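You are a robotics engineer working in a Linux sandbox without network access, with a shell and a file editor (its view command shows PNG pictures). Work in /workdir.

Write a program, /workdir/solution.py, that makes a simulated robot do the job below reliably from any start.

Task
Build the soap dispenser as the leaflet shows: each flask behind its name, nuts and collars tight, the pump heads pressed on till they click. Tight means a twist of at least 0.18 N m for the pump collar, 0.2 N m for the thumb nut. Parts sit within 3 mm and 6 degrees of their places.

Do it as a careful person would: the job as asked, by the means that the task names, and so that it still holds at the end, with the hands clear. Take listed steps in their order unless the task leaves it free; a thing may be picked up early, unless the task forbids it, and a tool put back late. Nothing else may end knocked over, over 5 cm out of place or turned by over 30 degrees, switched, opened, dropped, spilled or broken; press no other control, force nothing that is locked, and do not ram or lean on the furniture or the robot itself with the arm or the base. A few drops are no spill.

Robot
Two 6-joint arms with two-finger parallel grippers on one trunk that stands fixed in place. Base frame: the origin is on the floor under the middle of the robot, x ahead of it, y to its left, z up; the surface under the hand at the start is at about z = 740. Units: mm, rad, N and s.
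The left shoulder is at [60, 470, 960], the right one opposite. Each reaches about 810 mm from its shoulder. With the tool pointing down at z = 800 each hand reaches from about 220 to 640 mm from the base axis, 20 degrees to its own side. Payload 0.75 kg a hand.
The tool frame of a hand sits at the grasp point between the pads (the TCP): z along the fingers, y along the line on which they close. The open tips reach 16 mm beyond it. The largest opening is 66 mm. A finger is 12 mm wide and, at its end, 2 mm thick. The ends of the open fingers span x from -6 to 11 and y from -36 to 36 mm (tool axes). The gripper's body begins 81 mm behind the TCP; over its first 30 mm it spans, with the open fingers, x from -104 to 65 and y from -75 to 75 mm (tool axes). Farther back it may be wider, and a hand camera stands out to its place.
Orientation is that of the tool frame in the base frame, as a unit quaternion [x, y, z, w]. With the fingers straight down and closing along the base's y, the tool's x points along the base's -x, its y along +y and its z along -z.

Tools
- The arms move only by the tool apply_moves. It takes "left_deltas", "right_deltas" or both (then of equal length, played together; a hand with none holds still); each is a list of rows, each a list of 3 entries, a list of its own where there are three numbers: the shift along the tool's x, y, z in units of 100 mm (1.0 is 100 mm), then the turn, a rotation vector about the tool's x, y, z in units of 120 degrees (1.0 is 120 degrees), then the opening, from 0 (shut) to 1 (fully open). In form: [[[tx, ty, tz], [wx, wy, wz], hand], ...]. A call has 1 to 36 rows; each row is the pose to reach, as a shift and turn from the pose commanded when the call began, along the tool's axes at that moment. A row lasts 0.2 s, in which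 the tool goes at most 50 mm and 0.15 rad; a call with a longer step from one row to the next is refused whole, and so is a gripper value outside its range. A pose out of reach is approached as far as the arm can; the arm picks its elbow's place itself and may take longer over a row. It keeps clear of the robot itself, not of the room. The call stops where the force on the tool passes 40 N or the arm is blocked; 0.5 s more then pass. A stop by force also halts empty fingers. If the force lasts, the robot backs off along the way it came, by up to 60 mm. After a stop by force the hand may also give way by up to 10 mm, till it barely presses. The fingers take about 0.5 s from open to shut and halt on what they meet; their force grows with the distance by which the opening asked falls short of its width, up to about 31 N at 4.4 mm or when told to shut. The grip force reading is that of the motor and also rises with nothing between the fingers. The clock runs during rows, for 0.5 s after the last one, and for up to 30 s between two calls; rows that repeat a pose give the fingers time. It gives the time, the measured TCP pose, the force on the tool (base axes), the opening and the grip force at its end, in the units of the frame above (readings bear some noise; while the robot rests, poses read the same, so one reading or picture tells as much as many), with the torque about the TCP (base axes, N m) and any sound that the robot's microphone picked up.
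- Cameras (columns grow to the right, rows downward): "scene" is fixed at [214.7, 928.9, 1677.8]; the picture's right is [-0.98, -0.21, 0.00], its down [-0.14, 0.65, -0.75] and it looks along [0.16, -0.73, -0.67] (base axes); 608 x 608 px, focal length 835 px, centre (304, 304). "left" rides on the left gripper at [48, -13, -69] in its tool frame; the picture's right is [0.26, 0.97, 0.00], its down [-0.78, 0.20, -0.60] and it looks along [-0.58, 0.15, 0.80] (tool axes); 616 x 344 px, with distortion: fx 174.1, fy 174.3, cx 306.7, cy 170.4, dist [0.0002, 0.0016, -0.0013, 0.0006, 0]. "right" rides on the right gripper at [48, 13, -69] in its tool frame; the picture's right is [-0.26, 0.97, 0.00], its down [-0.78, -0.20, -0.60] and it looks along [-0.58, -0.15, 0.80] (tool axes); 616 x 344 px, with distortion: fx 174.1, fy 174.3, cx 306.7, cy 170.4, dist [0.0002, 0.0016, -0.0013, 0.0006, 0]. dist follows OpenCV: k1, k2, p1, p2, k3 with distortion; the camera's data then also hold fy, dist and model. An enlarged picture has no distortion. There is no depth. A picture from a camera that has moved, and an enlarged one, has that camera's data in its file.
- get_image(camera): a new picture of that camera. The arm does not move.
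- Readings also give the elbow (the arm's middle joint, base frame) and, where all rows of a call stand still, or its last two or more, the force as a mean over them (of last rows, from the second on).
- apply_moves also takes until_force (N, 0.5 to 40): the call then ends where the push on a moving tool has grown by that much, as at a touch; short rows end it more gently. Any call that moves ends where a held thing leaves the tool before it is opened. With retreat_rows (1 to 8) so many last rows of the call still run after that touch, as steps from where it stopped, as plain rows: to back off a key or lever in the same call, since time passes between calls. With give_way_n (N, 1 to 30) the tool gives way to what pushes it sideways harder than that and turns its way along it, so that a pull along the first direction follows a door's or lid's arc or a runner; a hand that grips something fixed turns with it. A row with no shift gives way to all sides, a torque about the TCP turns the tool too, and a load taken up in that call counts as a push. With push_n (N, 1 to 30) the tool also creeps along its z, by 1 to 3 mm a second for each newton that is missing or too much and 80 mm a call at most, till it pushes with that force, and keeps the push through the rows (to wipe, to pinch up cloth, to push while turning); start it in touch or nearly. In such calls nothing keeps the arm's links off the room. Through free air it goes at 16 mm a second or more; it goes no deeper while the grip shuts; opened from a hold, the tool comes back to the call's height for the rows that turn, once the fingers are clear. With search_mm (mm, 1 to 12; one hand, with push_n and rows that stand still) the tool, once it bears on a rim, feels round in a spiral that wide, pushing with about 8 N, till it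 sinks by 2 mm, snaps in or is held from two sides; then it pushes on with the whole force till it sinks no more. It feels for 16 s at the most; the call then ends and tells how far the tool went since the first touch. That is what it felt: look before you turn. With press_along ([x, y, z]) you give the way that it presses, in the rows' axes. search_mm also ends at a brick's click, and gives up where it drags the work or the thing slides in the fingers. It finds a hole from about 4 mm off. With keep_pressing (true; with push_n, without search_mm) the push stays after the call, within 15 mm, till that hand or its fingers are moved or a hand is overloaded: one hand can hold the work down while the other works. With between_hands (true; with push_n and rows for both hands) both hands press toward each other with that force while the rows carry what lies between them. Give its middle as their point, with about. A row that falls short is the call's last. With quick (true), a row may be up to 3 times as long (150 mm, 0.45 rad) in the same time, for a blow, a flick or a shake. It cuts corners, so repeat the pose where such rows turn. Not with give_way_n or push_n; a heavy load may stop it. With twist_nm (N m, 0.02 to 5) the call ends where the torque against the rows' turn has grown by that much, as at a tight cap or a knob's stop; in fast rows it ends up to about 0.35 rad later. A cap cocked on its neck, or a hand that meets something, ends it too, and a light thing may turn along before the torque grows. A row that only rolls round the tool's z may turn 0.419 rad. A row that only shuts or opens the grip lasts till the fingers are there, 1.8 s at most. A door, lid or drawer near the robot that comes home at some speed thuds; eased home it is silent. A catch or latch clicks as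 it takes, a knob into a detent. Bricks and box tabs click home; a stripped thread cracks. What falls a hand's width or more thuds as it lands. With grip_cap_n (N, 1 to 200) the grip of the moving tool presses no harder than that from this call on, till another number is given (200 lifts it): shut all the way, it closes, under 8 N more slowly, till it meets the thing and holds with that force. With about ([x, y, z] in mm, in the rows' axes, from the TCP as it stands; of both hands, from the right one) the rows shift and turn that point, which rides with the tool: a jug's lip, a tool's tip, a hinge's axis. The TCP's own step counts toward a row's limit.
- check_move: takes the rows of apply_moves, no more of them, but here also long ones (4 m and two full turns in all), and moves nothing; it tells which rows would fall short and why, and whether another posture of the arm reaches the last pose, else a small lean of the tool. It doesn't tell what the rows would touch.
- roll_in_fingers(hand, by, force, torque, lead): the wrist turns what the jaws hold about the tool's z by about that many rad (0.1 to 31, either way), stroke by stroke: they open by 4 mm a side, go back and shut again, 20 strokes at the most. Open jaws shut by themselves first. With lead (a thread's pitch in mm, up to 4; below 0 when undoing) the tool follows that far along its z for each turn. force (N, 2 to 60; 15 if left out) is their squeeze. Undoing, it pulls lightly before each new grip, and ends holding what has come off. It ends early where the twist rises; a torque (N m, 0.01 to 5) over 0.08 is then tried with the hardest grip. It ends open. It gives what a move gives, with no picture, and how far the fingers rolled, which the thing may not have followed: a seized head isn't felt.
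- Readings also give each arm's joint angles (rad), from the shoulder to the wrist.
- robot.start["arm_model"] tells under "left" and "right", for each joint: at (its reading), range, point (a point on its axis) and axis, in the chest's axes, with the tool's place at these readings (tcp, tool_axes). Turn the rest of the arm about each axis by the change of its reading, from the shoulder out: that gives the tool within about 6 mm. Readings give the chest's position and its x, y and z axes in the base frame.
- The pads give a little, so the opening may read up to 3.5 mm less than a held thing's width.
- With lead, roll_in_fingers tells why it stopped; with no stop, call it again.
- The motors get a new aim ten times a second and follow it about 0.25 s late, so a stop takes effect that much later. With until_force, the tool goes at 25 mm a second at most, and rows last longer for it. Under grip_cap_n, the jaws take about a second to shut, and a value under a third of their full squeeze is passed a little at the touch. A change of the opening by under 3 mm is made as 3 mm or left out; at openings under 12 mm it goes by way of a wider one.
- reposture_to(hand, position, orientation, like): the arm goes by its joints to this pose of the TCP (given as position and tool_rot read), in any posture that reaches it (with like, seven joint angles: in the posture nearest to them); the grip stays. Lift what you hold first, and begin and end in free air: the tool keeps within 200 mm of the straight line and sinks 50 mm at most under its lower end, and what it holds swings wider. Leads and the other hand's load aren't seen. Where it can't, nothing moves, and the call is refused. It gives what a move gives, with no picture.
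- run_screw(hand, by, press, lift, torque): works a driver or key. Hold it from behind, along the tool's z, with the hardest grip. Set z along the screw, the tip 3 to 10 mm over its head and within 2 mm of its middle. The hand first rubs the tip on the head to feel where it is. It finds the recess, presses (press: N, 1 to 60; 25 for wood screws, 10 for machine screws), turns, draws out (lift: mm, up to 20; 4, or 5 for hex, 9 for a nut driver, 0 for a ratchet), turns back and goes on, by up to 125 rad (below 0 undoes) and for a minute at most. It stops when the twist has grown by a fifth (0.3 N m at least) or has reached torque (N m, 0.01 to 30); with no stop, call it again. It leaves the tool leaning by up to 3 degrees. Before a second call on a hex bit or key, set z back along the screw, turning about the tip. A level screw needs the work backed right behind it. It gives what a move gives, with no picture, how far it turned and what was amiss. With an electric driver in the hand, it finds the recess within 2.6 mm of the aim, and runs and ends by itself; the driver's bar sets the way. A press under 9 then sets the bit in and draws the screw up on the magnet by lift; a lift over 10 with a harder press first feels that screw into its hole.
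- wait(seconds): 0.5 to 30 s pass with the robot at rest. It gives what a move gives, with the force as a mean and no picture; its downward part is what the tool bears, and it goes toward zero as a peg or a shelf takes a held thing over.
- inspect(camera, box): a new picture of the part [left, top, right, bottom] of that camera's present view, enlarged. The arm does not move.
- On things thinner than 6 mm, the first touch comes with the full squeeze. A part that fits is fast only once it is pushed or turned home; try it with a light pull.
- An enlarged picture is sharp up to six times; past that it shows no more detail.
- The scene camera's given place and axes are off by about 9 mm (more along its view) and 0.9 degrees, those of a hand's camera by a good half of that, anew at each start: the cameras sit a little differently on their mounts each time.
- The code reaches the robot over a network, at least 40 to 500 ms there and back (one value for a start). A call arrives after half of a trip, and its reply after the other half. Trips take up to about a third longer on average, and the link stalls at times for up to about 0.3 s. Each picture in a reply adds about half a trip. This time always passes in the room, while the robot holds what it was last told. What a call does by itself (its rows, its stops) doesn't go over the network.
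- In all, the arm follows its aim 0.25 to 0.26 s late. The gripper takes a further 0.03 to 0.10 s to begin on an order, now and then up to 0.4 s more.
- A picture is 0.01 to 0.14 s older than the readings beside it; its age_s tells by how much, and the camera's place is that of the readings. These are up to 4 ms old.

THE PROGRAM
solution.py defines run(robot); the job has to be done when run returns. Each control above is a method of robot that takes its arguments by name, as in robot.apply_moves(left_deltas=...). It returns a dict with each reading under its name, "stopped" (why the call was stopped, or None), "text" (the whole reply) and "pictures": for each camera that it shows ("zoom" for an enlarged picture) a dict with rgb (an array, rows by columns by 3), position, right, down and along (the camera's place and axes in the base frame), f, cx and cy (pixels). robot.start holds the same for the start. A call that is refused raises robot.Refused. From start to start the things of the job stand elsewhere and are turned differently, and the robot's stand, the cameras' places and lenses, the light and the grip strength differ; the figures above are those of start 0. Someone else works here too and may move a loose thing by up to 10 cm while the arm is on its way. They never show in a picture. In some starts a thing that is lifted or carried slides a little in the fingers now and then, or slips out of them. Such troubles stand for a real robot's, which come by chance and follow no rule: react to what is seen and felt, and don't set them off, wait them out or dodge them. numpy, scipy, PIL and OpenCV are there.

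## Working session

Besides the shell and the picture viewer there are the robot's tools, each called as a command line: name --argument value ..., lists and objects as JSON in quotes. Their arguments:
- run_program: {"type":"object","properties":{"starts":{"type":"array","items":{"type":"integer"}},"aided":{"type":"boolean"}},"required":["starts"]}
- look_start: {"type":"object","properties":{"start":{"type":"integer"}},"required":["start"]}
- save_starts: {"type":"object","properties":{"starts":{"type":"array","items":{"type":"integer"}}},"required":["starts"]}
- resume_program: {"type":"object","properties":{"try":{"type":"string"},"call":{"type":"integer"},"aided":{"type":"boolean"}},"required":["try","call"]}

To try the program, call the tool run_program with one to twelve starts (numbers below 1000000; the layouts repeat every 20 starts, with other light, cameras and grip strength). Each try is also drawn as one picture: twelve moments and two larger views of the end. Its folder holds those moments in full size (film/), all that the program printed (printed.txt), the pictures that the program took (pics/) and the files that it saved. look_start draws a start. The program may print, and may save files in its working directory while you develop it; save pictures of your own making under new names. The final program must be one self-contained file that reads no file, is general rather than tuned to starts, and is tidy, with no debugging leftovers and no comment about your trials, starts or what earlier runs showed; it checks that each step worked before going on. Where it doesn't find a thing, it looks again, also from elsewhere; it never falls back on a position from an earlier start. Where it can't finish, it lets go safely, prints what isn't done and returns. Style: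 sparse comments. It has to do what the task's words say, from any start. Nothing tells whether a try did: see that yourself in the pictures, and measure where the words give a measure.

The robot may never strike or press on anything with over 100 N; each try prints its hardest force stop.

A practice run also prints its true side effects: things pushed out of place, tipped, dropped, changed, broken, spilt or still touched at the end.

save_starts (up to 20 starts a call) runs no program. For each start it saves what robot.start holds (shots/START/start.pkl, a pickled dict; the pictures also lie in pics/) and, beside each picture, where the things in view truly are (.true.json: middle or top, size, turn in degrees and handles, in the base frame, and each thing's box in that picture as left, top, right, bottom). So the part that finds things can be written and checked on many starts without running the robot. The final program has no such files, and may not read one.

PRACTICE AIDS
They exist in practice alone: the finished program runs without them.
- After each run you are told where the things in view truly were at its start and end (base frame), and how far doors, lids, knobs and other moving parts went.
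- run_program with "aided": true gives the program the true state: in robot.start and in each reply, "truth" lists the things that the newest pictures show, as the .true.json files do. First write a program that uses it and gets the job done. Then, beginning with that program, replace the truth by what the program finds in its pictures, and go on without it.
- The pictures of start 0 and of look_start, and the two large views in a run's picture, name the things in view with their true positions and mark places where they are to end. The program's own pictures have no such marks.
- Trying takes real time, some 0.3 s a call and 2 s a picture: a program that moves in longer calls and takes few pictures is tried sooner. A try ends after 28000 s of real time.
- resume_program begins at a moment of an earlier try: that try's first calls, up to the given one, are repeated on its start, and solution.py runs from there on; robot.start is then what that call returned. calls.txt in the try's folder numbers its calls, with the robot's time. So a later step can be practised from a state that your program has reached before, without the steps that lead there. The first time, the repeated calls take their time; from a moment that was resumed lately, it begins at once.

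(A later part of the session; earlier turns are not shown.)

```bash
cd /workdir && cat src/30_vision.py src/40_arm.py
```

```text
# Pictures

class View:
    """One undistorted picture with its edge strengths."""

    def __init__(self, picture):
        self.rgb = np.ascontiguousarray(picture['rgb'])
        self.f, self.centre = picture['f'], np.array([picture['cx'], picture['cy']]) - 0.5
        self.size = np.array(self.rgb.shape[1::-1])
        self.read = pose(picture['position'], np.c_[picture['right'], picture['down'], picture['along']])
        self.read[:3, :3] = Rotation.from_matrix(self.read[:3, :3]).as_matrix()
        self.tone = cv2.GaussianBlur(self.rgb.astype(np.float32) + 45, (0, 0), 0.7)
        self.fields = {}

    def project(self, X):
        return X[..., :2] / np.maximum(X[..., 2:], 1.0) * self.f + self.centre

    def inside(self, uv, border=3):
        return np.all((uv >= border) & (uv < self.size - 1 - border), axis=-1)

    def outline(self, X, D, number, spacing):
        """Thins edge points (camera frame) to the spacing; gives their indices, pixels and normals."""
        uv = self.project(X)
        along = self.project(X + D) - uv
        step = norm(along, axis=1)
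        stride = np.clip(np.round(spacing / np.maximum(step, 1e-3)), 1, 1000).astype(int)
        keep = np.flatnonzero((X[:, 2] > 15) & self.inside(uv) & (step > 0.02) & (number % stride == stride // 2))
        along = along[keep] / step[keep, None]
        return keep, uv[keep], np.c_[-along[:, 1], along[:, 0]]

    def crossings(self, uv, normal, reach):
        """Offsets and strengths of the edges that lie across each normal."""
        s = np.arange(-reach - 2, reach + 3, dtype=np.float32)
        profile = 0
        for side in (-1.5, 0, 1.5):
            start = uv + side * np.c_[normal[:, 1], -normal[:, 0]]
            x, y = [(start[:, k, None] + s * normal[:, k, None]).astype(np.float32) for k in (0, 1)]
            profile = profile + cv2.remap(self.tone, x, y, cv2.INTER_LINEAR, borderMode=cv2.BORDER_REPLICATE)
        slope = (profile[:, 2:] - profile[:, :-2]) / 2
        g = np.sqrt(slope.mean(2) ** 2 + 2 * slope.var(2))
        a, b, c = g[:, :-2], g[:, 1:-1], g[:, 2:]
        strength = b / profile[:, 2:-2].mean(2)
        peak = (b > a) & (b >= c) & (strength > 0.011)
        offset = s[2:-2] + 0.5 * (a - c) / np.minimum(a - 2 * b + c, -1e-9) * peak
        return offset, strength * peak

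    def field(self, blur):
        """Edge evidence for eight directions, spread by blur pixels."""
        if blur not in self.fields:
            gx, gy = [cv2.Sobel(np.log(self.tone), -1, *d, scale=0.125) for d in ((1, 0), (0, 1))]
            xx, yy, xy = (gx * gx).mean(2), (gy * gy).mean(2), (gx * gy).mean(2)
            angle = 0.5 * np.arctan2(2 * xy, xx - yy)
            strength = np.clip((np.sqrt(xx + yy) - 0.008) / 0.03, 0, 1)
            layers = []
            for k in range(8):
                e = strength * np.maximum(np.cos(2 * angle - k * np.pi / 4), 0) ** 4
                e = cv2.GaussianBlur(e, (0, 0), blur) - 0.8 * cv2.GaussianBlur(e, (0, 0), 3 * blur + 2)
                layers.append(np.minimum(e * max(1, 0.8 * blur), 0.6))
            self.fields[blur] = np.array(layers, np.float32)
        return self.fields[blur]


def seen_edges(shape, T, others):
    """The shape's edge points that a camera sees; T and the poses in others are in its frame."""
    eye = inv(T)[:3, 3]
    P, D, number = shape.edges(eye)
    keep = np.flatnonzero(~shape.hides(eye, P, -0.25))
    for other, place, grow in others:
        back = inv(place)
        keep = keep[~other.hides(back[:3, 3], apply(back @ T, P[keep]), grow)]
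    return P[keep], D[keep], number[keep]


def rate(view, shape, T, others, candidates, blur, points=250):
    """How well the edges seen at T fit the picture at each of the candidate poses."""
    P, D, number = seen_edges(shape, T, others)
    keep = view.outline(apply(T, P), D @ T[:3, :3].T, number, 2.0)[0]
    if len(keep) < 6:
        return np.zeros(len(candidates))
    keep = keep[np.linspace(0, len(keep) - 1, min(points, len(keep))).astype(int)]
    P, D, field = P[keep].astype(np.float32), D[keep].astype(np.float32), view.field(blur)
    scores = []
    for k in range(0, len(candidates), 1000):
        C = candidates[k:k + 1000].astype(np.float32)
        R = C[:, :3, :3].transpose(0, 2, 1)
        X = P @ R + C[:, None, :3, 3]
        uv = view.project(X)
        along = view.project(X + D @ R) - uv
        layer = np.round(np.arctan2(along[..., 0], -along[..., 1]) * 8 / np.pi).astype(int) % 8
        ok = view.inside(uv, 1) & (X[..., 2] > 15)
        u, v = np.moveaxis(np.where(ok[..., None], uv + 0.5, 0).astype(int), 2, 0)
        scores.append((field[layer, v, u] * ok).mean(1))
    return np.concatenate(scores)


class Fit:
    """A pose in the camera's frame, with the share and count of edge points found and the uncertainty."""

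    def __init__(self, T, share, count, cov):
        self.T, self.share, self.count, self.cov = T, share, count, cov


def fit(views, shape, T, others, frame, spread, reaches, prior=None):
    """Moves the shape onto the pictures' edges.

    The six degrees of freedom are those of frame; spread gives their deviations or covariance about prior.
    reaches are the search distances in turn, in pixels of the whole picture.
    """
    to_frame = inv(frame)
    prior = T if prior is None else prior
    stiff = inv(spread if np.ndim(spread) == 2 else np.diag(np.square(spread)))
    for turn, reach in enumerate(reaches):
        if turn % 3 == 0:
            P, D, number = seen_edges(shape, T, others)
        X = apply(T, P)
        sets, taken = [], np.zeros(len(P), bool)
        for view in sorted(views, key=lambda v: -v.f):
            keep, uv, normal = view.outline(X, D @ T[:3, :3].T, number, 4.0)
            fresh = ~taken[keep]
            taken |= view.inside(view.project(X), 8)
            if fresh.any():
                wide = max(reach * view.f / 175, 1.6)
                sets.append((view, P[keep[fresh]], uv[fresh], normal[fresh], wide,
                             *view.crossings(uv[fresh], normal[fresh], int(wide + 1.5))))
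        if not sets:
            return Fit(T, 0.0, 0, inv(stiff))
        for narrow in (0.7, 0.5, 0.4, 0.33):
            H, b = stiff.copy(), -stiff @ untwist(to_frame @ T @ inv(prior) @ frame)
            found = total = 0
            for view, points, uv, normal, wide, offset, strength in sets:
                X = apply(T, points)
                scale = view.f / X[:, 2]
                miss = offset - np.einsum('ij,ij->i', view.project(X) - uv, normal)[:, None]
                floor = np.hypot(0.5, 0.12 * scale)
                window = np.maximum(wide * narrow, floor)[:, None]
                merit = np.sqrt(np.minimum(strength, 0.1) * 10) * np.exp(-0.5 * (miss / window) ** 2)
                best = np.arange(len(X)), merit.argmax(1)
                miss, weight = miss[best], merit[best] / (8 * floor ** 2)
                g = np.c_[normal, -np.einsum('ij,ij->i', normal, X[:, :2]) / X[:, 2]] * scale[:, None]
                g = g @ frame[:3, :3]
                J = np.c_[g, np.cross(apply(to_frame, X), g)]
                H += J.T @ (J * weight[:, None])
                b += J.T @ (weight * miss)
                found += np.sum((weight > 0) & (np.abs(miss) < 2 * floor))
                total += len(X)
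            T = frame @ twist(np.linalg.solve(H, b)) @ to_frame @ T
    return Fit(T, found / total, found, inv(H))


# Arms

UPPER_ARM, ELBOW_OFFSET, FOREARM, TOOL = 300.0, 59.55, 300.0, 199.75
LOW_LIMITS = np.array([-2.9, -1.6, 0.5, -2.8, 0.22, -2.9])
HIGH_LIMITS = np.array([2.9, 1.16, 2.7, 2.8, 2.1, 2.9])
STIFFNESS = 1000 * np.array([100, 220, 230, 50, 85, 15])
HAND_IN_TOOL = twist([2.7, -0.1, 0.5, 0, rad(-0.35), 0])
FULL_WIDTH = 66.0
PIVOT = (0, 0, 800)


def aim(point, azimuth, tilt, anchor=(0, 0, 0)):
    """The hand with anchor at point, its fingers tilted from straight down toward azimuth."""
    return pose(point, rot_z(azimuth) @ rot_y(np.pi - tilt)) @ pose(-np.asarray(anchor, float))


class Chain:
    """An arm's kinematics in the robot's base frame."""

    def __init__(self, side):
        self.sign = 1 if side == 'right' else -1
        self.shoulder = np.array([60.0, -470.0 * self.sign, 960.0])

    def forward(self, q):
        R = rot_z(self.sign * q[0]) @ rot_y(q[1])
        wrist = self.shoulder + R @ (ELBOW_OFFSET, 0, UPPER_ARM) + R @ rot_y(q[2]) @ (0, 0, FOREARM)
        R = R @ rot_y(q[2]) @ rot_z(self.sign * q[3]) @ rot_y(q[4]) @ rot_z(self.sign * q[5])
        return pose(wrist + TOOL * R[:, 2], R)

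    def inverse(self, T):
        """The joints for one pose or many; a pose out of reach gives a straight elbow."""
        x, y, z = np.moveaxis(T[..., :3, 3] - TOOL * T[..., :3, 2] - self.shoulder, -1, 0)
        upper, slant = np.hypot(UPPER_ARM, ELBOW_OFFSET), np.arctan2(ELBOW_OFFSET, UPPER_ARM)
        bend = np.arccos(np.clip((x * x + y * y + z * z - upper ** 2 - FOREARM ** 2) / (2 * upper * FOREARM), -1, 1))
        waist = np.arctan2(y, x)
        lift = np.arctan2(np.hypot(x, y), z) - np.arctan2(FOREARM * np.sin(bend), upper + FOREARM * np.cos(bend))
        forearm = Rotation.from_euler('ZY', np.stack([waist, lift + bend], -1)).as_matrix()
        M = np.swapaxes(forearm, -1, -2) @ T[..., :3, :3]
        return np.stack([self.sign * waist, lift - slant, bend + slant,
                         self.sign * np.arctan2(M[..., 1, 2], M[..., 0, 2]), np.arccos(M[..., 2, 2].clip(-1, 1)),
                         self.sign * np.arctan2(M[..., 2, 1], -M[..., 2, 0])], -1)


class Calibration:
    """Kalman filter for where the hand truly is on the board, given the joint readings.

    Its state: the board's pose, lasting joint offsets, and joint errors that hold only nearby.
    """
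    NEARBY = rad([0.08, 0.1, 0.1, 0.25, 0.25, 0.25])

    def __init__(self, chain, board):
        self.chain, self.start, self.last = chain, inv(board), None
        self.state = np.zeros(18)
        self.cov = np.diag(np.r_[40, 40, 3, rad([0.4, 0.4, 6, 1.5, 1.5, 1.5, 2.5, 2.5, 2.5]), self.NEARBY] ** 2)

    def base(self, state):
        return about(PIVOT, twist(state[:6])) @ self.start

    def hand(self, q, state=None):
        state = self.state if state is None else state
        return self.base(state) @ self.chain.forward(q + state[6:12] + state[12:]) @ HAND_IN_TOOL

    def joints(self, H):
        return self.chain.inverse(inv(self.base(self.state)) @ H @ inv(HAND_IN_TOOL)) - self.state[6:12] - self.state[12:]

    def loosen(self, shift):
        """Allows for the board having slid."""
        self.cov[[0, 1, 5], [0, 1, 5]] += np.array([shift, shift, shift / 300]) ** 2

    def slopes(self, q, state, H):
        back = inv(H)
        miss = untwist(back @ self.hand(q, state))
        return miss, np.array([untwist(back @ self.hand(q, state + d)) - miss for d in 1e-5 * np.eye(18)]).T / 1e-5

    def carried(self, q):
        """The state and its covariance after a move to q."""
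        kept = 0.0 if self.last is None else 0.9 * np.exp(-np.abs(q - self.last).max() / 0.5)
        fade = np.r_[np.ones(12), np.full(6, kept)]
        renewed = np.diag(np.r_[np.zeros(12), (1 - kept ** 2) * self.NEARBY ** 2])
        return self.state * fade, self.cov * np.outer(fade, fade) + renewed

    def spread(self, q):
        """The covariance of the hand's pose, in its own frame."""
        J = self.slopes(q, self.state, self.hand(q))[1]
        return J @ self.carried(q)[1] @ J.T

    def update(self, q, H, cov):
        """Takes in a seen hand pose, whose covariance is in the hand's frame."""
        before, P = self.carried(q)
        state = before
        for _ in range(3):
            miss, J = self.slopes(q, state, H)
            gain = P @ J.T @ inv(J @ P @ J.T + cov)
            state = before - gain @ (miss + J @ (before - state))
        self.state, self.cov, self.last = state, P - gain @ J @ P, q.copy()


class Arm:
    """One arm. held is the thing in its fingers and load that thing's pose in the hand's frame."""

    def __init__(self, robot, side):
        self.robot, self.side, self.chain = robot, side, Chain(side)
        self.clicked = False
        self.note(robot.start)
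        self.command, self.opening = self.q.copy(), FULL_WIDTH
        self.held = self.load = None
        self.calibration = Calibration(self.chain, pose((520, 40, 0)))
        self.size = np.array(robot.start['pictures'][side]['rgb'].shape[1::-1], float)
        self.lens = self.picture()
        self.mount = inv(self.chain.forward(self.q) @ HAND_IN_TOOL) @ self.lens.read

    def note(self, reply):
        self.reply = reply
        T = pose(reply[self.side + '_position'], Rotation.from_quat(reply[self.side + '_tool_rot']).as_matrix())
        self.q = self.chain.inverse(T)
        self.width = reply[self.side + '_grip_width']
        self.clicked |= any('snap' in line or 'click' in line for line in reply['text'].split('\n') if line.startswith('heard'))

    @property
    def hand(self):
        return self.calibration.hand(self.q)

    @property
    def camera(self):
        return self.hand @ self.mount

    def play(self, path, openings=None, **options):
        """Runs a row for each set of joints, or several for a long step; False if a twist ended it."""
        poses, grips = [self.chain.forward(self.command)], []
        for q, self.opening in zip(path, openings or [self.opening] * len(path)):
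            last, T = poses[-1], self.chain.forward(q)
            step = untwist(inv(last) @ T)
            n = int(max(norm(step[:3]) / 49, norm(step[3:]) / 0.147)) + 1
            poses += [blend(last, T, (k + 1) / n) for k in range(n)]
            grips += [float(self.opening / FULL_WIDTH)] * n
        for k in range(0, len(grips), 36):
            steps = [untwist(inv(poses[k]) @ T) for T in poses[k + 1:k + 37]]
            rows = [[(s[:3] / 100).tolist(), (s[3:] / rad(120)).tolist(), grip] for s, grip in zip(steps, grips[k:])]
            self.note(self.robot.apply_moves(**{self.side + '_deltas': rows}, **options))
            if self.reply['stopped'] or 'out of reach' in self.reply['text']:
                self.command = self.q.copy()
                if 'twist_nm' in options:
                    return False
                raise Trouble(f'the {self.side} arm was stopped: {self.reply["text"]}')
        self.command = np.array(path[-1])
        return True

    def lead(self, q, heading):
        """What to command beyond q against friction and sag, for joints heading one way or the other."""
        wrist = apply(self.chain.forward(q), (0, 0, -TOOL))
        load = norm((wrist - self.chain.shoulder)[:2]) / 560
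        return rad(heading * (0.22, 0.15 + 0.4 * load, 0.25, 0.05, 0.1, 0.35) - np.array([0, load - 0.45, -0.15, 0, 0.4, 0]))

    def rows(self, waypoints, speed=40.0, turn=0.12):
        """Commands that lead through the joint waypoints with at most this shift and turn a row."""
        fine = np.vstack([np.linspace(a, b, 12)[1:] for a, b in zip([self.q, *waypoints], waypoints)])
        fine = np.vstack([self.q, fine])
        poses = [self.chain.forward(q) for q in fine]
        steps = np.array([untwist(inv(a) @ b) for a, b in zip(poses, poses[1:])])
        time = np.r_[0, np.cumsum(np.maximum(norm(steps[:, :3], axis=1) / speed, norm(steps[:, 3:], axis=1) / turn))]
        path = np.array([np.interp(np.linspace(0, time[-1], int(time[-1]) + 2), time, joint) for joint in fine.T]).T
        heading, rows = np.zeros(6), []
        for before, q in zip(path, path[1:]):
            heading = np.clip(heading + (q - before) / rad(0.25), -1, 1)
            rows.append(q + self.lead(q, heading))
        return rows

    def move(self, waypoints, speed=40.0, turn=0.12, **options):
        return self.play(self.rows(waypoints, speed, turn), **options)

    def joints(self, H):
        """The joints for a hand pose, which is drawn toward the shoulder where it is out of reach."""
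        shoulder = apply(self.calibration.base(self.calibration.state), self.chain.shoulder)
        back = (shoulder - apply(H, (0, 0, -TOOL))) * (1, 1, 0)
        for step in range(0, 300, 3):
            q = self.calibration.joints(pose(step * back / norm(back)) @ H)
            if q[2] >= LOW_LIMITS[2]:
                break
        return q.clip(LOW_LIMITS, HIGH_LIMITS)

    def line(self, A, B):
        """Joint waypoints from just after hand pose A straight to B."""
        n = int(norm((B - A)[:3, 3]) / 25) + 1
        return [self.joints(blend(A, B, (k + 1) / n)) for k in range(n)]

    def arc(self, H, axis, angle):
        """Joint waypoints that swing hand pose H round an upright axis."""
        return [self.joints(about(axis, upright(0, 0, 0, a)) @ H) for a in np.linspace(0, angle, int(abs(angle) / 0.1) + 2)[1:]]

    def nudge(self, *motions):
        """Moves the command by each motion in turn; the arm follows such small steps most truly."""
        base, T = self.calibration.base(self.calibration.state), self.chain.forward(self.command)
        self.play([self.chain.inverse(inv(base) @ motion @ base @ T) for motion in motions])

    def shift(self, *offsets):
        self.nudge(*map(pose, offsets))

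    def turn_to(self, H, point, down=0.0):
        """Turns the hand about the upright through a point of its frame until it heads like H."""
        for _ in range(5):
            miss = rotvec(H[:3, :3] @ self.hand[:3, :3].T)[2]
            if abs(miss) < rad(0.3):
                break
            self.nudge(about(apply(self.hand, point), upright(0, 0, -down, miss)))

    def strain(self, point, force):
        """How far the joints' command has to lead them to push with this force at a point of the hand."""
        moved = np.array([apply(self.calibration.hand(self.q + d), point) for d in 1e-5 * np.eye(6)])
        return (moved - apply(self.hand, point)) / 1e-5 @ force / STIFFNESS

    def outward(self):
        """The level direction from the shoulder to the hand."""
        d = (self.hand[:3, 3] - apply(self.calibration.base(self.calibration.state), self.chain.shoulder)) * (1, 1, 0)
        return d / norm(d)

    def lower(self, point, goal, above=2.5):
        """Brings a point of the hand's frame down to just above the goal; gives what is left."""
        for _ in range(16):
            error = apply(self.hand, point) - goal
            if error[2] < above:
                break
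            self.shift(np.r_[-0.7 * error[:2], -np.clip(0.45 * (error[2] - above + 2), 1.5, 12)])
        return apply(self.hand, point) - goal

    def relax(self):
        """Commands the pose that the arm is in, so that it presses on nothing."""
        self.play([self.q + self.lead(self.q, np.array([0, 0.5, 0, 0, 0, 0]))])

    def grip(self, opening):
        self.play([self.command], [opening])

    def picture(self, points=None, margin=8.0):
        """The whole view, or the part of it that shows the points."""
        low, high = np.zeros(2), self.size
        if points is not None:
            X = apply(inv(self.camera), points)
            uv, pad = self.lens.project(X), margin * self.lens.f / X[:, 2:].clip(40)
            a, b = np.clip((uv - pad).min(0), low, high), np.clip((uv + pad).max(0), low, high)
            size = high * np.clip(((b - a) / high).max(), 1 / 6, 1)
            low = np.clip((a + b - size) / 2, 0, high - size)
            high = low + size
        return View(self.robot.inspect(camera=self.side, box=[int(v) for v in np.r_[low, high]])['pictures']['zoom'])
```

```bash
cd /workdir && cat src/50_scene.py src/60_plan.py
```

```text
# Seeing the board

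FINE = (2.5, 1.5, 1.0, 0.6, 0.4)
COARSE = (6, 5, 4, 3, 2) + FINE
SCATTER = np.random.default_rng(0).normal(size=(600, 6))

# Ranges of lightness, red over green and green over blue, as logarithms relative to the board.
TONES = {'shampoo flask': ((-1.6, -0.7, 0.25), (0.4, -0.15, 1.3)),
         'body wash flask': ((-1.6, 0.33, 0.35), (0.4, 0.9, 1.5)),
         'lotion flask': ((-0.45, 0.02, -0.03), (1.2, 0.2, 0.18)),
         'nut': ((-1.0, 0.0, 0.14), (1.5, 0.45, 1.3)),
         'tray': ((-2.0, -0.03, -0.12), (-0.2, 0.2, 0.1)),
         'head': ((-2.0, -0.06, -0.12), (-0.12, 0.2, 0.1)),
         'yoke': ((-0.4, -0.02, -0.12), (1.5, 0.2, 0.1)),
         'collar': ((-1.0, -0.08, -0.15), (1.5, 0.18, 0.14)),
         'insert': ((-0.6, -0.05, -0.08), (1.5, 0.22, 0.2))}
PERIODS = {'tray': np.pi, 'yoke': np.pi, 'flask': np.pi / 2, 'head': 2 * np.pi}


class Thing:
    """A part of the kit. T is None while it is held or not found; a landmark sits at a known place."""

    def __init__(self, kind, name=None, T=None):
        self.kind, self.name, self.T = kind, name or kind, T
        self.placed, self.landmark = False, T is not None
        self.shape, self.period = SHAPES[kind], PERIODS.get(kind)
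        self.skin = self.shape.skin(3.0)
        self.middle = np.array([0, 0, self.skin[:, 2].mean()])
        self.radius = norm(self.skin[:, :2], axis=1).max()
        self.core = np.random.default_rng(0).choice(self.middle + 0.7 * (self.skin - self.middle), 40, replace=False)

    def likeness(self, tones, view, candidates):
        """The share of the thing that has its colour, at each pose in the camera's frame."""
        low, high = TONES[self.name]
        like = np.all((tones > low) & (tones < high), axis=2)
        uv = view.project(apply(candidates, self.core))
        ok = view.inside(uv, 0)
        u, v = np.moveaxis(np.where(ok[..., None], uv + 0.5, 0).astype(int), 2, 0)
        return (like[v, u] & ok).mean(1)


class Relief:
    """The height of what stands at each place."""
    CELL, CORNER, SIZE = 1.5, np.array([-420.0, -540.0]), (440, 720)

    def __init__(self, skins):
        points = np.vstack(skins)
        tops = np.zeros(self.SIZE, np.float32)
        np.maximum.at(tops, self.cells(points), points[:, 2])
        self.tops = {0: cv2.morphologyEx(tops, cv2.MORPH_CLOSE, np.ones((5, 5), np.uint8))}

    def cells(self, points):
        index = np.round((points[..., :2] - self.CORNER) / self.CELL).astype(int)
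        return tuple(index[..., k].clip(0, self.SIZE[k] - 1) for k in (0, 1))

    def height(self, points, margin):
        """The highest top within margin of each point."""
        if margin not in self.tops:
            size = 2 * round(margin / self.CELL) + 1
            self.tops[margin] = cv2.dilate(self.tops[0], cv2.getStructuringElement(cv2.MORPH_ELLIPSE, (size, size)))
        return self.tops[margin][self.cells(points)]


def calibrate_mount(arm, view):
    """Finds where the camera sits on the hand from the fingers in its picture."""
    shape, T = fingers(arm.width), inv(arm.mount)
    candidates = T @ twist(grid(*[span(11, 1.5)] * 3, [0], [0], [0]))
    T = candidates[rate(view, shape, T, [], candidates, 1.5).argmax()]
    return fit([view], shape, T, [], np.eye(4), [5, 5, 5, 0.02, 0.02, 0.02], (4, 3) + FINE)


def best_fit(views, shape, T, others, frame, spread, enough=0.82):
    """Fits from T and from the likeliest poses round it, until one fit finds enough edges."""
    spread = spread if np.ndim(spread) == 2 else np.diag(np.square(spread))
    best = fit(views, shape, T, others, frame, spread, FINE)
    if best.share < enough:
        candidates = frame @ twist(SCATTER @ np.linalg.cholesky(spread).T) @ inv(frame) @ T
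        score = sum(rate(view, shape, T, others, candidates, 1.3 if view.f < 260 else 2.5) for view in views)
        for C in candidates[np.argsort(-score)[:3]]:
            best = max(best, fit(views, shape, C, others, frame, spread, FINE[1:], T), key=lambda seen: seen.share)
    return best


class Scene:
    def __init__(self):
        self.things = [Thing('tray'), *[Thing('flask', name) for name in FLASKS], Thing('yoke', T=YOKE_REST),
                       *[Thing('insert', T=T) for T in RACK_PLACES],
                       *[Thing(kind) for kind in 2 * ['nut'] + 3 * ['head'] + 3 * ['collar']]]

    def standing(self, but=()):
        return [thing for thing in self.things if thing.T is not None and thing not in but]

    def loose(self, name):
        return [thing for thing in self.things if thing.name == name and not thing.placed]

    def relief(self, but=()):
        return Relief([FIXED_SKIN] + [apply(thing.T, thing.skin) for thing in self.standing(but)])

    def landmarks(self):
        fixed = [(shape, np.eye(4)) for shape in (BASE, RACK, BOARD)]
        return Group(fixed + [(thing.shape, thing.T) for thing in self.things if thing.landmark])

    def blockers(self, arm, thing=None):
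        """What may hide the thing, or else the landmarks, from the arm's camera."""
        to_camera, hand = inv(arm.camera), inv(arm.mount)
        others = [(fingers(arm.width), hand, 1.0)]
        if arm.held not in (None, thing):
            others.append((arm.held.shape, hand @ arm.load, 1.0))
        if thing:
            others += [(shape, to_camera, -0.25) for shape in (BASE, RACK)]
        return others + [(other.shape, to_camera @ other.T, -0.25 if other.landmark else 0.5)
                         for other in self.standing([thing]) if thing or not other.landmark]

    @staticmethod
    def noise(arm, seen):
        """The covariance of a sighting, in the hand's frame."""
        R, p = arm.mount[:3, :3], arm.mount[:3, 3]
        to_hand = np.block([[R, np.cross(p, R.T).T], [np.zeros((3, 3)), R]])
        return to_hand @ (4 * seen.cov + np.diag([0.15] * 3 + [0.001] * 3) ** 2) @ to_hand.T

    def take_in(self, arm, seen):
        arm.calibration.update(arm.q, inv(arm.mount @ seen.T), self.noise(arm, seen))

    def locate(self, arm, views):
        """Searches the pictures for the stand, wherever it is."""
        group, T, others = self.landmarks(), inv(arm.camera), self.blockers(arm)
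        candidates = T @ twist(grid(span(140, 7), span(160, 7), [0], [0], [0], span(rad(16), rad(4))))
        score = rate(views[0], group, T, others, candidates, 2.5)
        tries = []
        for _ in range(6):
            C = candidates[score.argmax()]
            tries.append(fit(views, group, C, others, np.eye(4), [25, 25, 25, 0.07, 0.07, 0.07], COARSE))
            score[norm(candidates[:, :3, 3] - C[:3, 3], axis=1) < 15] = -1
        return max(tries, key=lambda seen: seen.share)

    def sight(self, arm, views):
        """Fits the stand near where it is expected and, if that works, refines the calibration."""
        group, T, others = self.landmarks(), inv(arm.camera), self.blockers(arm)
        spread = 2 * arm.calibration.spread(arm.q) + np.diag([0.7, 0.7, 0.7, 0.002, 0.002, 0.002]) ** 2
        seen = best_fit(views, group, T, others, inv(arm.mount), spread)
        seen = fit(views, group, seen.T, others, np.eye(4), [4, 4, 4, 0.015, 0.015, 0.015], FINE[-2:], T)
        miss = untwist(arm.mount @ seen.T @ arm.hand)
        likely = miss @ inv(spread + self.noise(arm, seen)) @ miss < 16
        good = seen.count > 80 and seen.share > 0.62 if likely else seen.count > 150 and seen.share > 0.82
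        if good:
            self.take_in(arm, seen)
        return good

    def match(self, arm, views, thing, T, frame, spread):
        """Fits a thing near T. All poses, the fit's too, are in the board's frame."""
        to_camera = inv(arm.camera)
        seen = best_fit(views, thing.shape, to_camera @ T, self.blockers(arm, thing), to_camera @ frame, spread, 0.88)
        seen.T = arm.camera @ seen.T
        return seen

    def match_resting(self, arm, views, thing, T, shift=3.0, height=1.2, lean=0.004):
        turn = 0.15 if thing.kind == 'head' else 0.7 * shift / thing.radius if thing.period else 0.001
        return self.match(arm, views, thing, T, pose(T[:3, 3]), [shift, shift, height, lean, lean, turn])

    def visible(self, arm, view, points):
        X = apply(inv(arm.camera), points)
        shown = view.inside(view.project(X)) & (X[:, 2] > 30)
        shown[shown] = ~fingers(arm.width).hides(arm.mount[:3, 3], apply(arm.mount, X[shown]), 1.0)
        return shown

    def tones(self, arm, view):
        board = grid(np.arange(-235, 70, 10), span(330, 10), [BOARD_TOP])
        uv = view.project(apply(inv(arm.camera), board[self.visible(arm, view, board)])).astype(int)
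        level = np.log(view.tone - 37)
        level -= np.median(level[uv[:, 1], uv[:, 0]] if len(uv) > 20 else level.reshape(-1, 3), axis=0)
        return np.dstack([level.mean(2), level[..., 0] - level[..., 1], level[..., 1] - level[..., 2]])

    def candidates(self, arm, views, thing):
        """The likeliest poses of the thing among the free places that the first view shows."""
        view, to_camera, tones = views[0], inv(arm.camera), self.tones(arm, views[0])
        step = 3.0 if thing.radius < 20 else 4.0
        spots = grid(np.arange(-280, 120, step), span(420, step))
        spots = np.c_[spots, floor_at(*spots.T)]
        spots = spots[self.visible(arm, view, spots + thing.middle)]
        spots = spots[self.relief([thing]).height(spots, 6) < BOARD_TOP]
        found = []
        for yaw in np.arange(0, thing.period, 7 / thing.radius) if thing.period else [0.0]:
            poses = upright(*spots.T, yaw)
            like = thing.likeness(tones, view, to_camera @ poses)
            poses, like = poses[like > 0.45], like[like > 0.45]
            cells = np.unique(np.round(poses[:, :2, 3] / 90), axis=0, return_inverse=True)[1].ravel()
            for cell in np.unique(cells):
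                here = np.flatnonzero(cells == cell)
                C = to_camera @ poses[here]
                score = rate(view, thing.shape, C[len(C) // 2], [], C, 1.3, 90) + 0.1 * like[here]
                found += [(score[k], poses[here[k]]) for k in np.argsort(-score)[:12]]
        distinct = []
        for _, T in sorted(found, key=lambda entry: -entry[0]):
            if len(distinct) < 4 and all(np.abs(apply(T, thing.core) - apply(U, thing.core)).max() > 9 for U in distinct):
                distinct.append(T)
        return distinct


# Planning

class Grasps:
    """How a kind of part is handled.

    grips lists where the fingertips close on it, with the azimuth; poses are the hand's, by tilt and grip.
    Heights count from its seat: it is free at clear, meets a rim at entry and may be let go below slack.
    """
    TIPS = np.array([2.0, 0.0, 16.0])

    def __init__(self, grips, width, spare, clear, entry, slack, tilts=(10, 20, 30, 37, 44), best_tilt=35):
        self.width, self.opening, self.least = width, width + 2 * spare, max(width - 4.5, 0.8)
        self.clear, self.entry, self.slack = clear, entry, slack
        self.poses = np.array([[aim(point, rad(azimuth), rad(tilt), self.TIPS) for point, azimuth in grips] for tilt in tilts])
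        self.bias = ((np.array(tilts)[:, None] - best_tilt) / 25.0) ** 2


def all_round(z):
    return [((0, 0, z), azimuth) for azimuth in range(0, 360, 10)]


DETOUR_COST = 2.5
STEEP = (10, 20, 30, 37, 44, 52, 60)
GRASPS = {
    'tray': Grasps([((x, -42 * m, 7), 90 * m) for x in (-19.8, 19.8) for m in (-1, 1)],
                   width=2.5, spare=8, clear=20, entry=4.3, slack=2.6, best_tilt=20),
    'flask': Grasps(all_round(99), width=24, spare=8, clear=52, entry=35.3, slack=5, tilts=STEEP, best_tilt=30),
    'yoke': Grasps([((0, 0, -0.5), 90), ((0, 0, -0.5), -90)],
                   width=41.4, spare=7, clear=40, entry=24, slack=4.5, tilts=(30, 37, 44), best_tilt=40),
    'nut': Grasps(all_round(6), width=26.3, spare=6, clear=24, entry=7.1, slack=3),
    'insert': Grasps(all_round(106.5), width=13.9, spare=8, clear=115, entry=36, slack=5, tilts=STEEP),
    'collar': Grasps(all_round(6), width=33.4, spare=5, clear=32, entry=11, slack=2.8),
    'head': Grasps([grip for grip in all_round(12) if abs(grip[1] % 180 - 90) > 50],
                   width=24.9, spare=6, clear=28, entry=10.4, slack=2.8)}


def reach_cost(arm, H):
    q = arm.calibration.joints(H)
    cost = (np.maximum(1.0 - q[..., 2], 0) / 0.4) ** 2 + (q[..., 3] / 1.3) ** 2 + (np.maximum(0.6 - q[..., 4], 0) / 0.3) ** 2
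    return np.where(np.all((q > LOW_LIMITS) & (q < HIGH_LIMITS), axis=-1), cost, np.inf)


def room_cost(relief, H, opening, floor=BOARD_TOP):
    """A cost for how near the hand comes to things at each pose and on its way straight up."""
    skin = hand_skin(opening)
    points = apply(H, skin)
    points[..., 2] -= 0.8 + 0.04 * (16 - skin[:, 2])
    cost = np.where(points[..., 2].min(1) < floor, np.inf, 0.0)
    for margin, penalty in ((1.5, np.inf), (3, 3.0), (6, 1.5), (9, 0.8), (15, 0.4)):
        cost[np.any(points[..., 2] < relief.height(points, margin), axis=1)] += penalty
    return cost


def pose_cost(arm, relief, H, opening, clear):
    flat = H.reshape(-1, 4, 4)
    cost = np.maximum(reach_cost(arm, flat), reach_cost(arm, raised(flat, clear)))
    free = np.isfinite(cost)
    if free.any():
        cost[free] += room_cost(relief, flat[free], opening)
    return cost.reshape(H.shape[:-2])


class Move:
    """One arm takes a thing with the hand at grasp, in the thing's frame, and sets it down at target."""

    def __init__(self, cost, thing=None, arm=None, grasp=None, target=None):
        self.cost, self.thing, self.arm, self.grasp, self.target = cost, thing, arm, grasp, target
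        self.direct = True


def plan_move(arm, relief, thing, source, target):
    grasps = GRASPS[thing.kind]
    taking = pose_cost(arm, relief, source @ grasps.poses, grasps.opening, grasps.clear) + grasps.bias
    if not np.isfinite(taking).any():
        return Move(np.inf)
    if thing.period is None:
        setting = pose_cost(arm, relief, target @ grasps.poses, grasps.opening, grasps.clear)
        tilt = np.argmin(taking.min(1) + setting.min(1))
        take, put = taking[tilt].argmin(), setting[tilt].argmin()
        return Move(taking[tilt, take] + setting[tilt, put], thing, arm, grasps.poses[tilt, take],
                    target @ upright(0, 0, 0, rad(10) * (put - take)))
    moves = []
    for yaw in np.arange(0, 6.28, thing.period):
        turned = target @ upright(0, 0, 0, yaw)
        cost = taking + pose_cost(arm, relief, turned @ grasps.poses, grasps.opening, grasps.clear)
        moves.append(Move(cost.min(), thing, arm, grasps.poses[np.unravel_index(cost.argmin(), cost.shape)], turned))
    return min(moves, key=lambda move: move.cost)


def resting_places(scene, relief, thing):
    """Where the thing can be set down for a while, to change hands or grips."""
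    if thing.kind == 'insert':
        seats = [upright(0, y, INSERT_SEAT) for y in POCKETS]
        return [T for T in seats if all(norm((T - other.T)[:3, 3]) > 10 for other in scene.standing() if other.kind == 'insert')]
    yaws = np.arange(0, thing.period, np.pi / 4) if thing.period else [0.0]
    places = [upright(x, y, BOARD_TOP, yaw) for x, y, yaw in grid((-190, -140), (-130, -40, 40, 130), yaws)]
    return [T for T in places if relief.height(apply(T, thing.skin), 15).max() < BOARD_TOP]


def plan(scene, arms, thing, target):
    """The first move on the cheapest way to the target."""
    relief = scene.relief([thing])

    def best(source, end):
        return min((plan_move(arm, relief, thing, source, end) for arm in arms), key=lambda move: move.cost)

    move = best(thing.T, target)
    if move.cost > DETOUR_COST + 0.5:
        places = [T for T in resting_places(scene, relief, thing) if norm((T - target)[:3, 3]) > 10]
        for rest, T in sorted(((best(T, target).cost + DETOUR_COST, T) for T in places), key=lambda entry: entry[0]):
            if rest >= move.cost:
                break
            first = best(thing.T, T)
            first.cost, first.direct = first.cost + rest, False
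            move = min(move, first, key=lambda option: option.cost)
    return move


def plan_strokes(scene, arms, thing, seat):
    """The grasp from which a clockwise stroke goes best, with the angle of that stroke."""
    relief, grasps, options = scene.relief([thing]), GRASPS[thing.kind], []
    for arm in arms:
        cost = pose_cost(arm, relief, seat @ grasps.poses, grasps.opening, 10) + 0.5 * grasps.bias
        worst = cost
        for steps in range(1, 13):
            worst = np.maximum(worst, np.roll(cost, steps, axis=1))
            grasp = grasps.poses[np.unravel_index(worst.argmin(), worst.shape)]
            options.append((Move(worst.min() + 25 / steps, thing, arm, grasp, seat), rad(10) * steps))
    return min(options, key=lambda option: option[0].cost)
```

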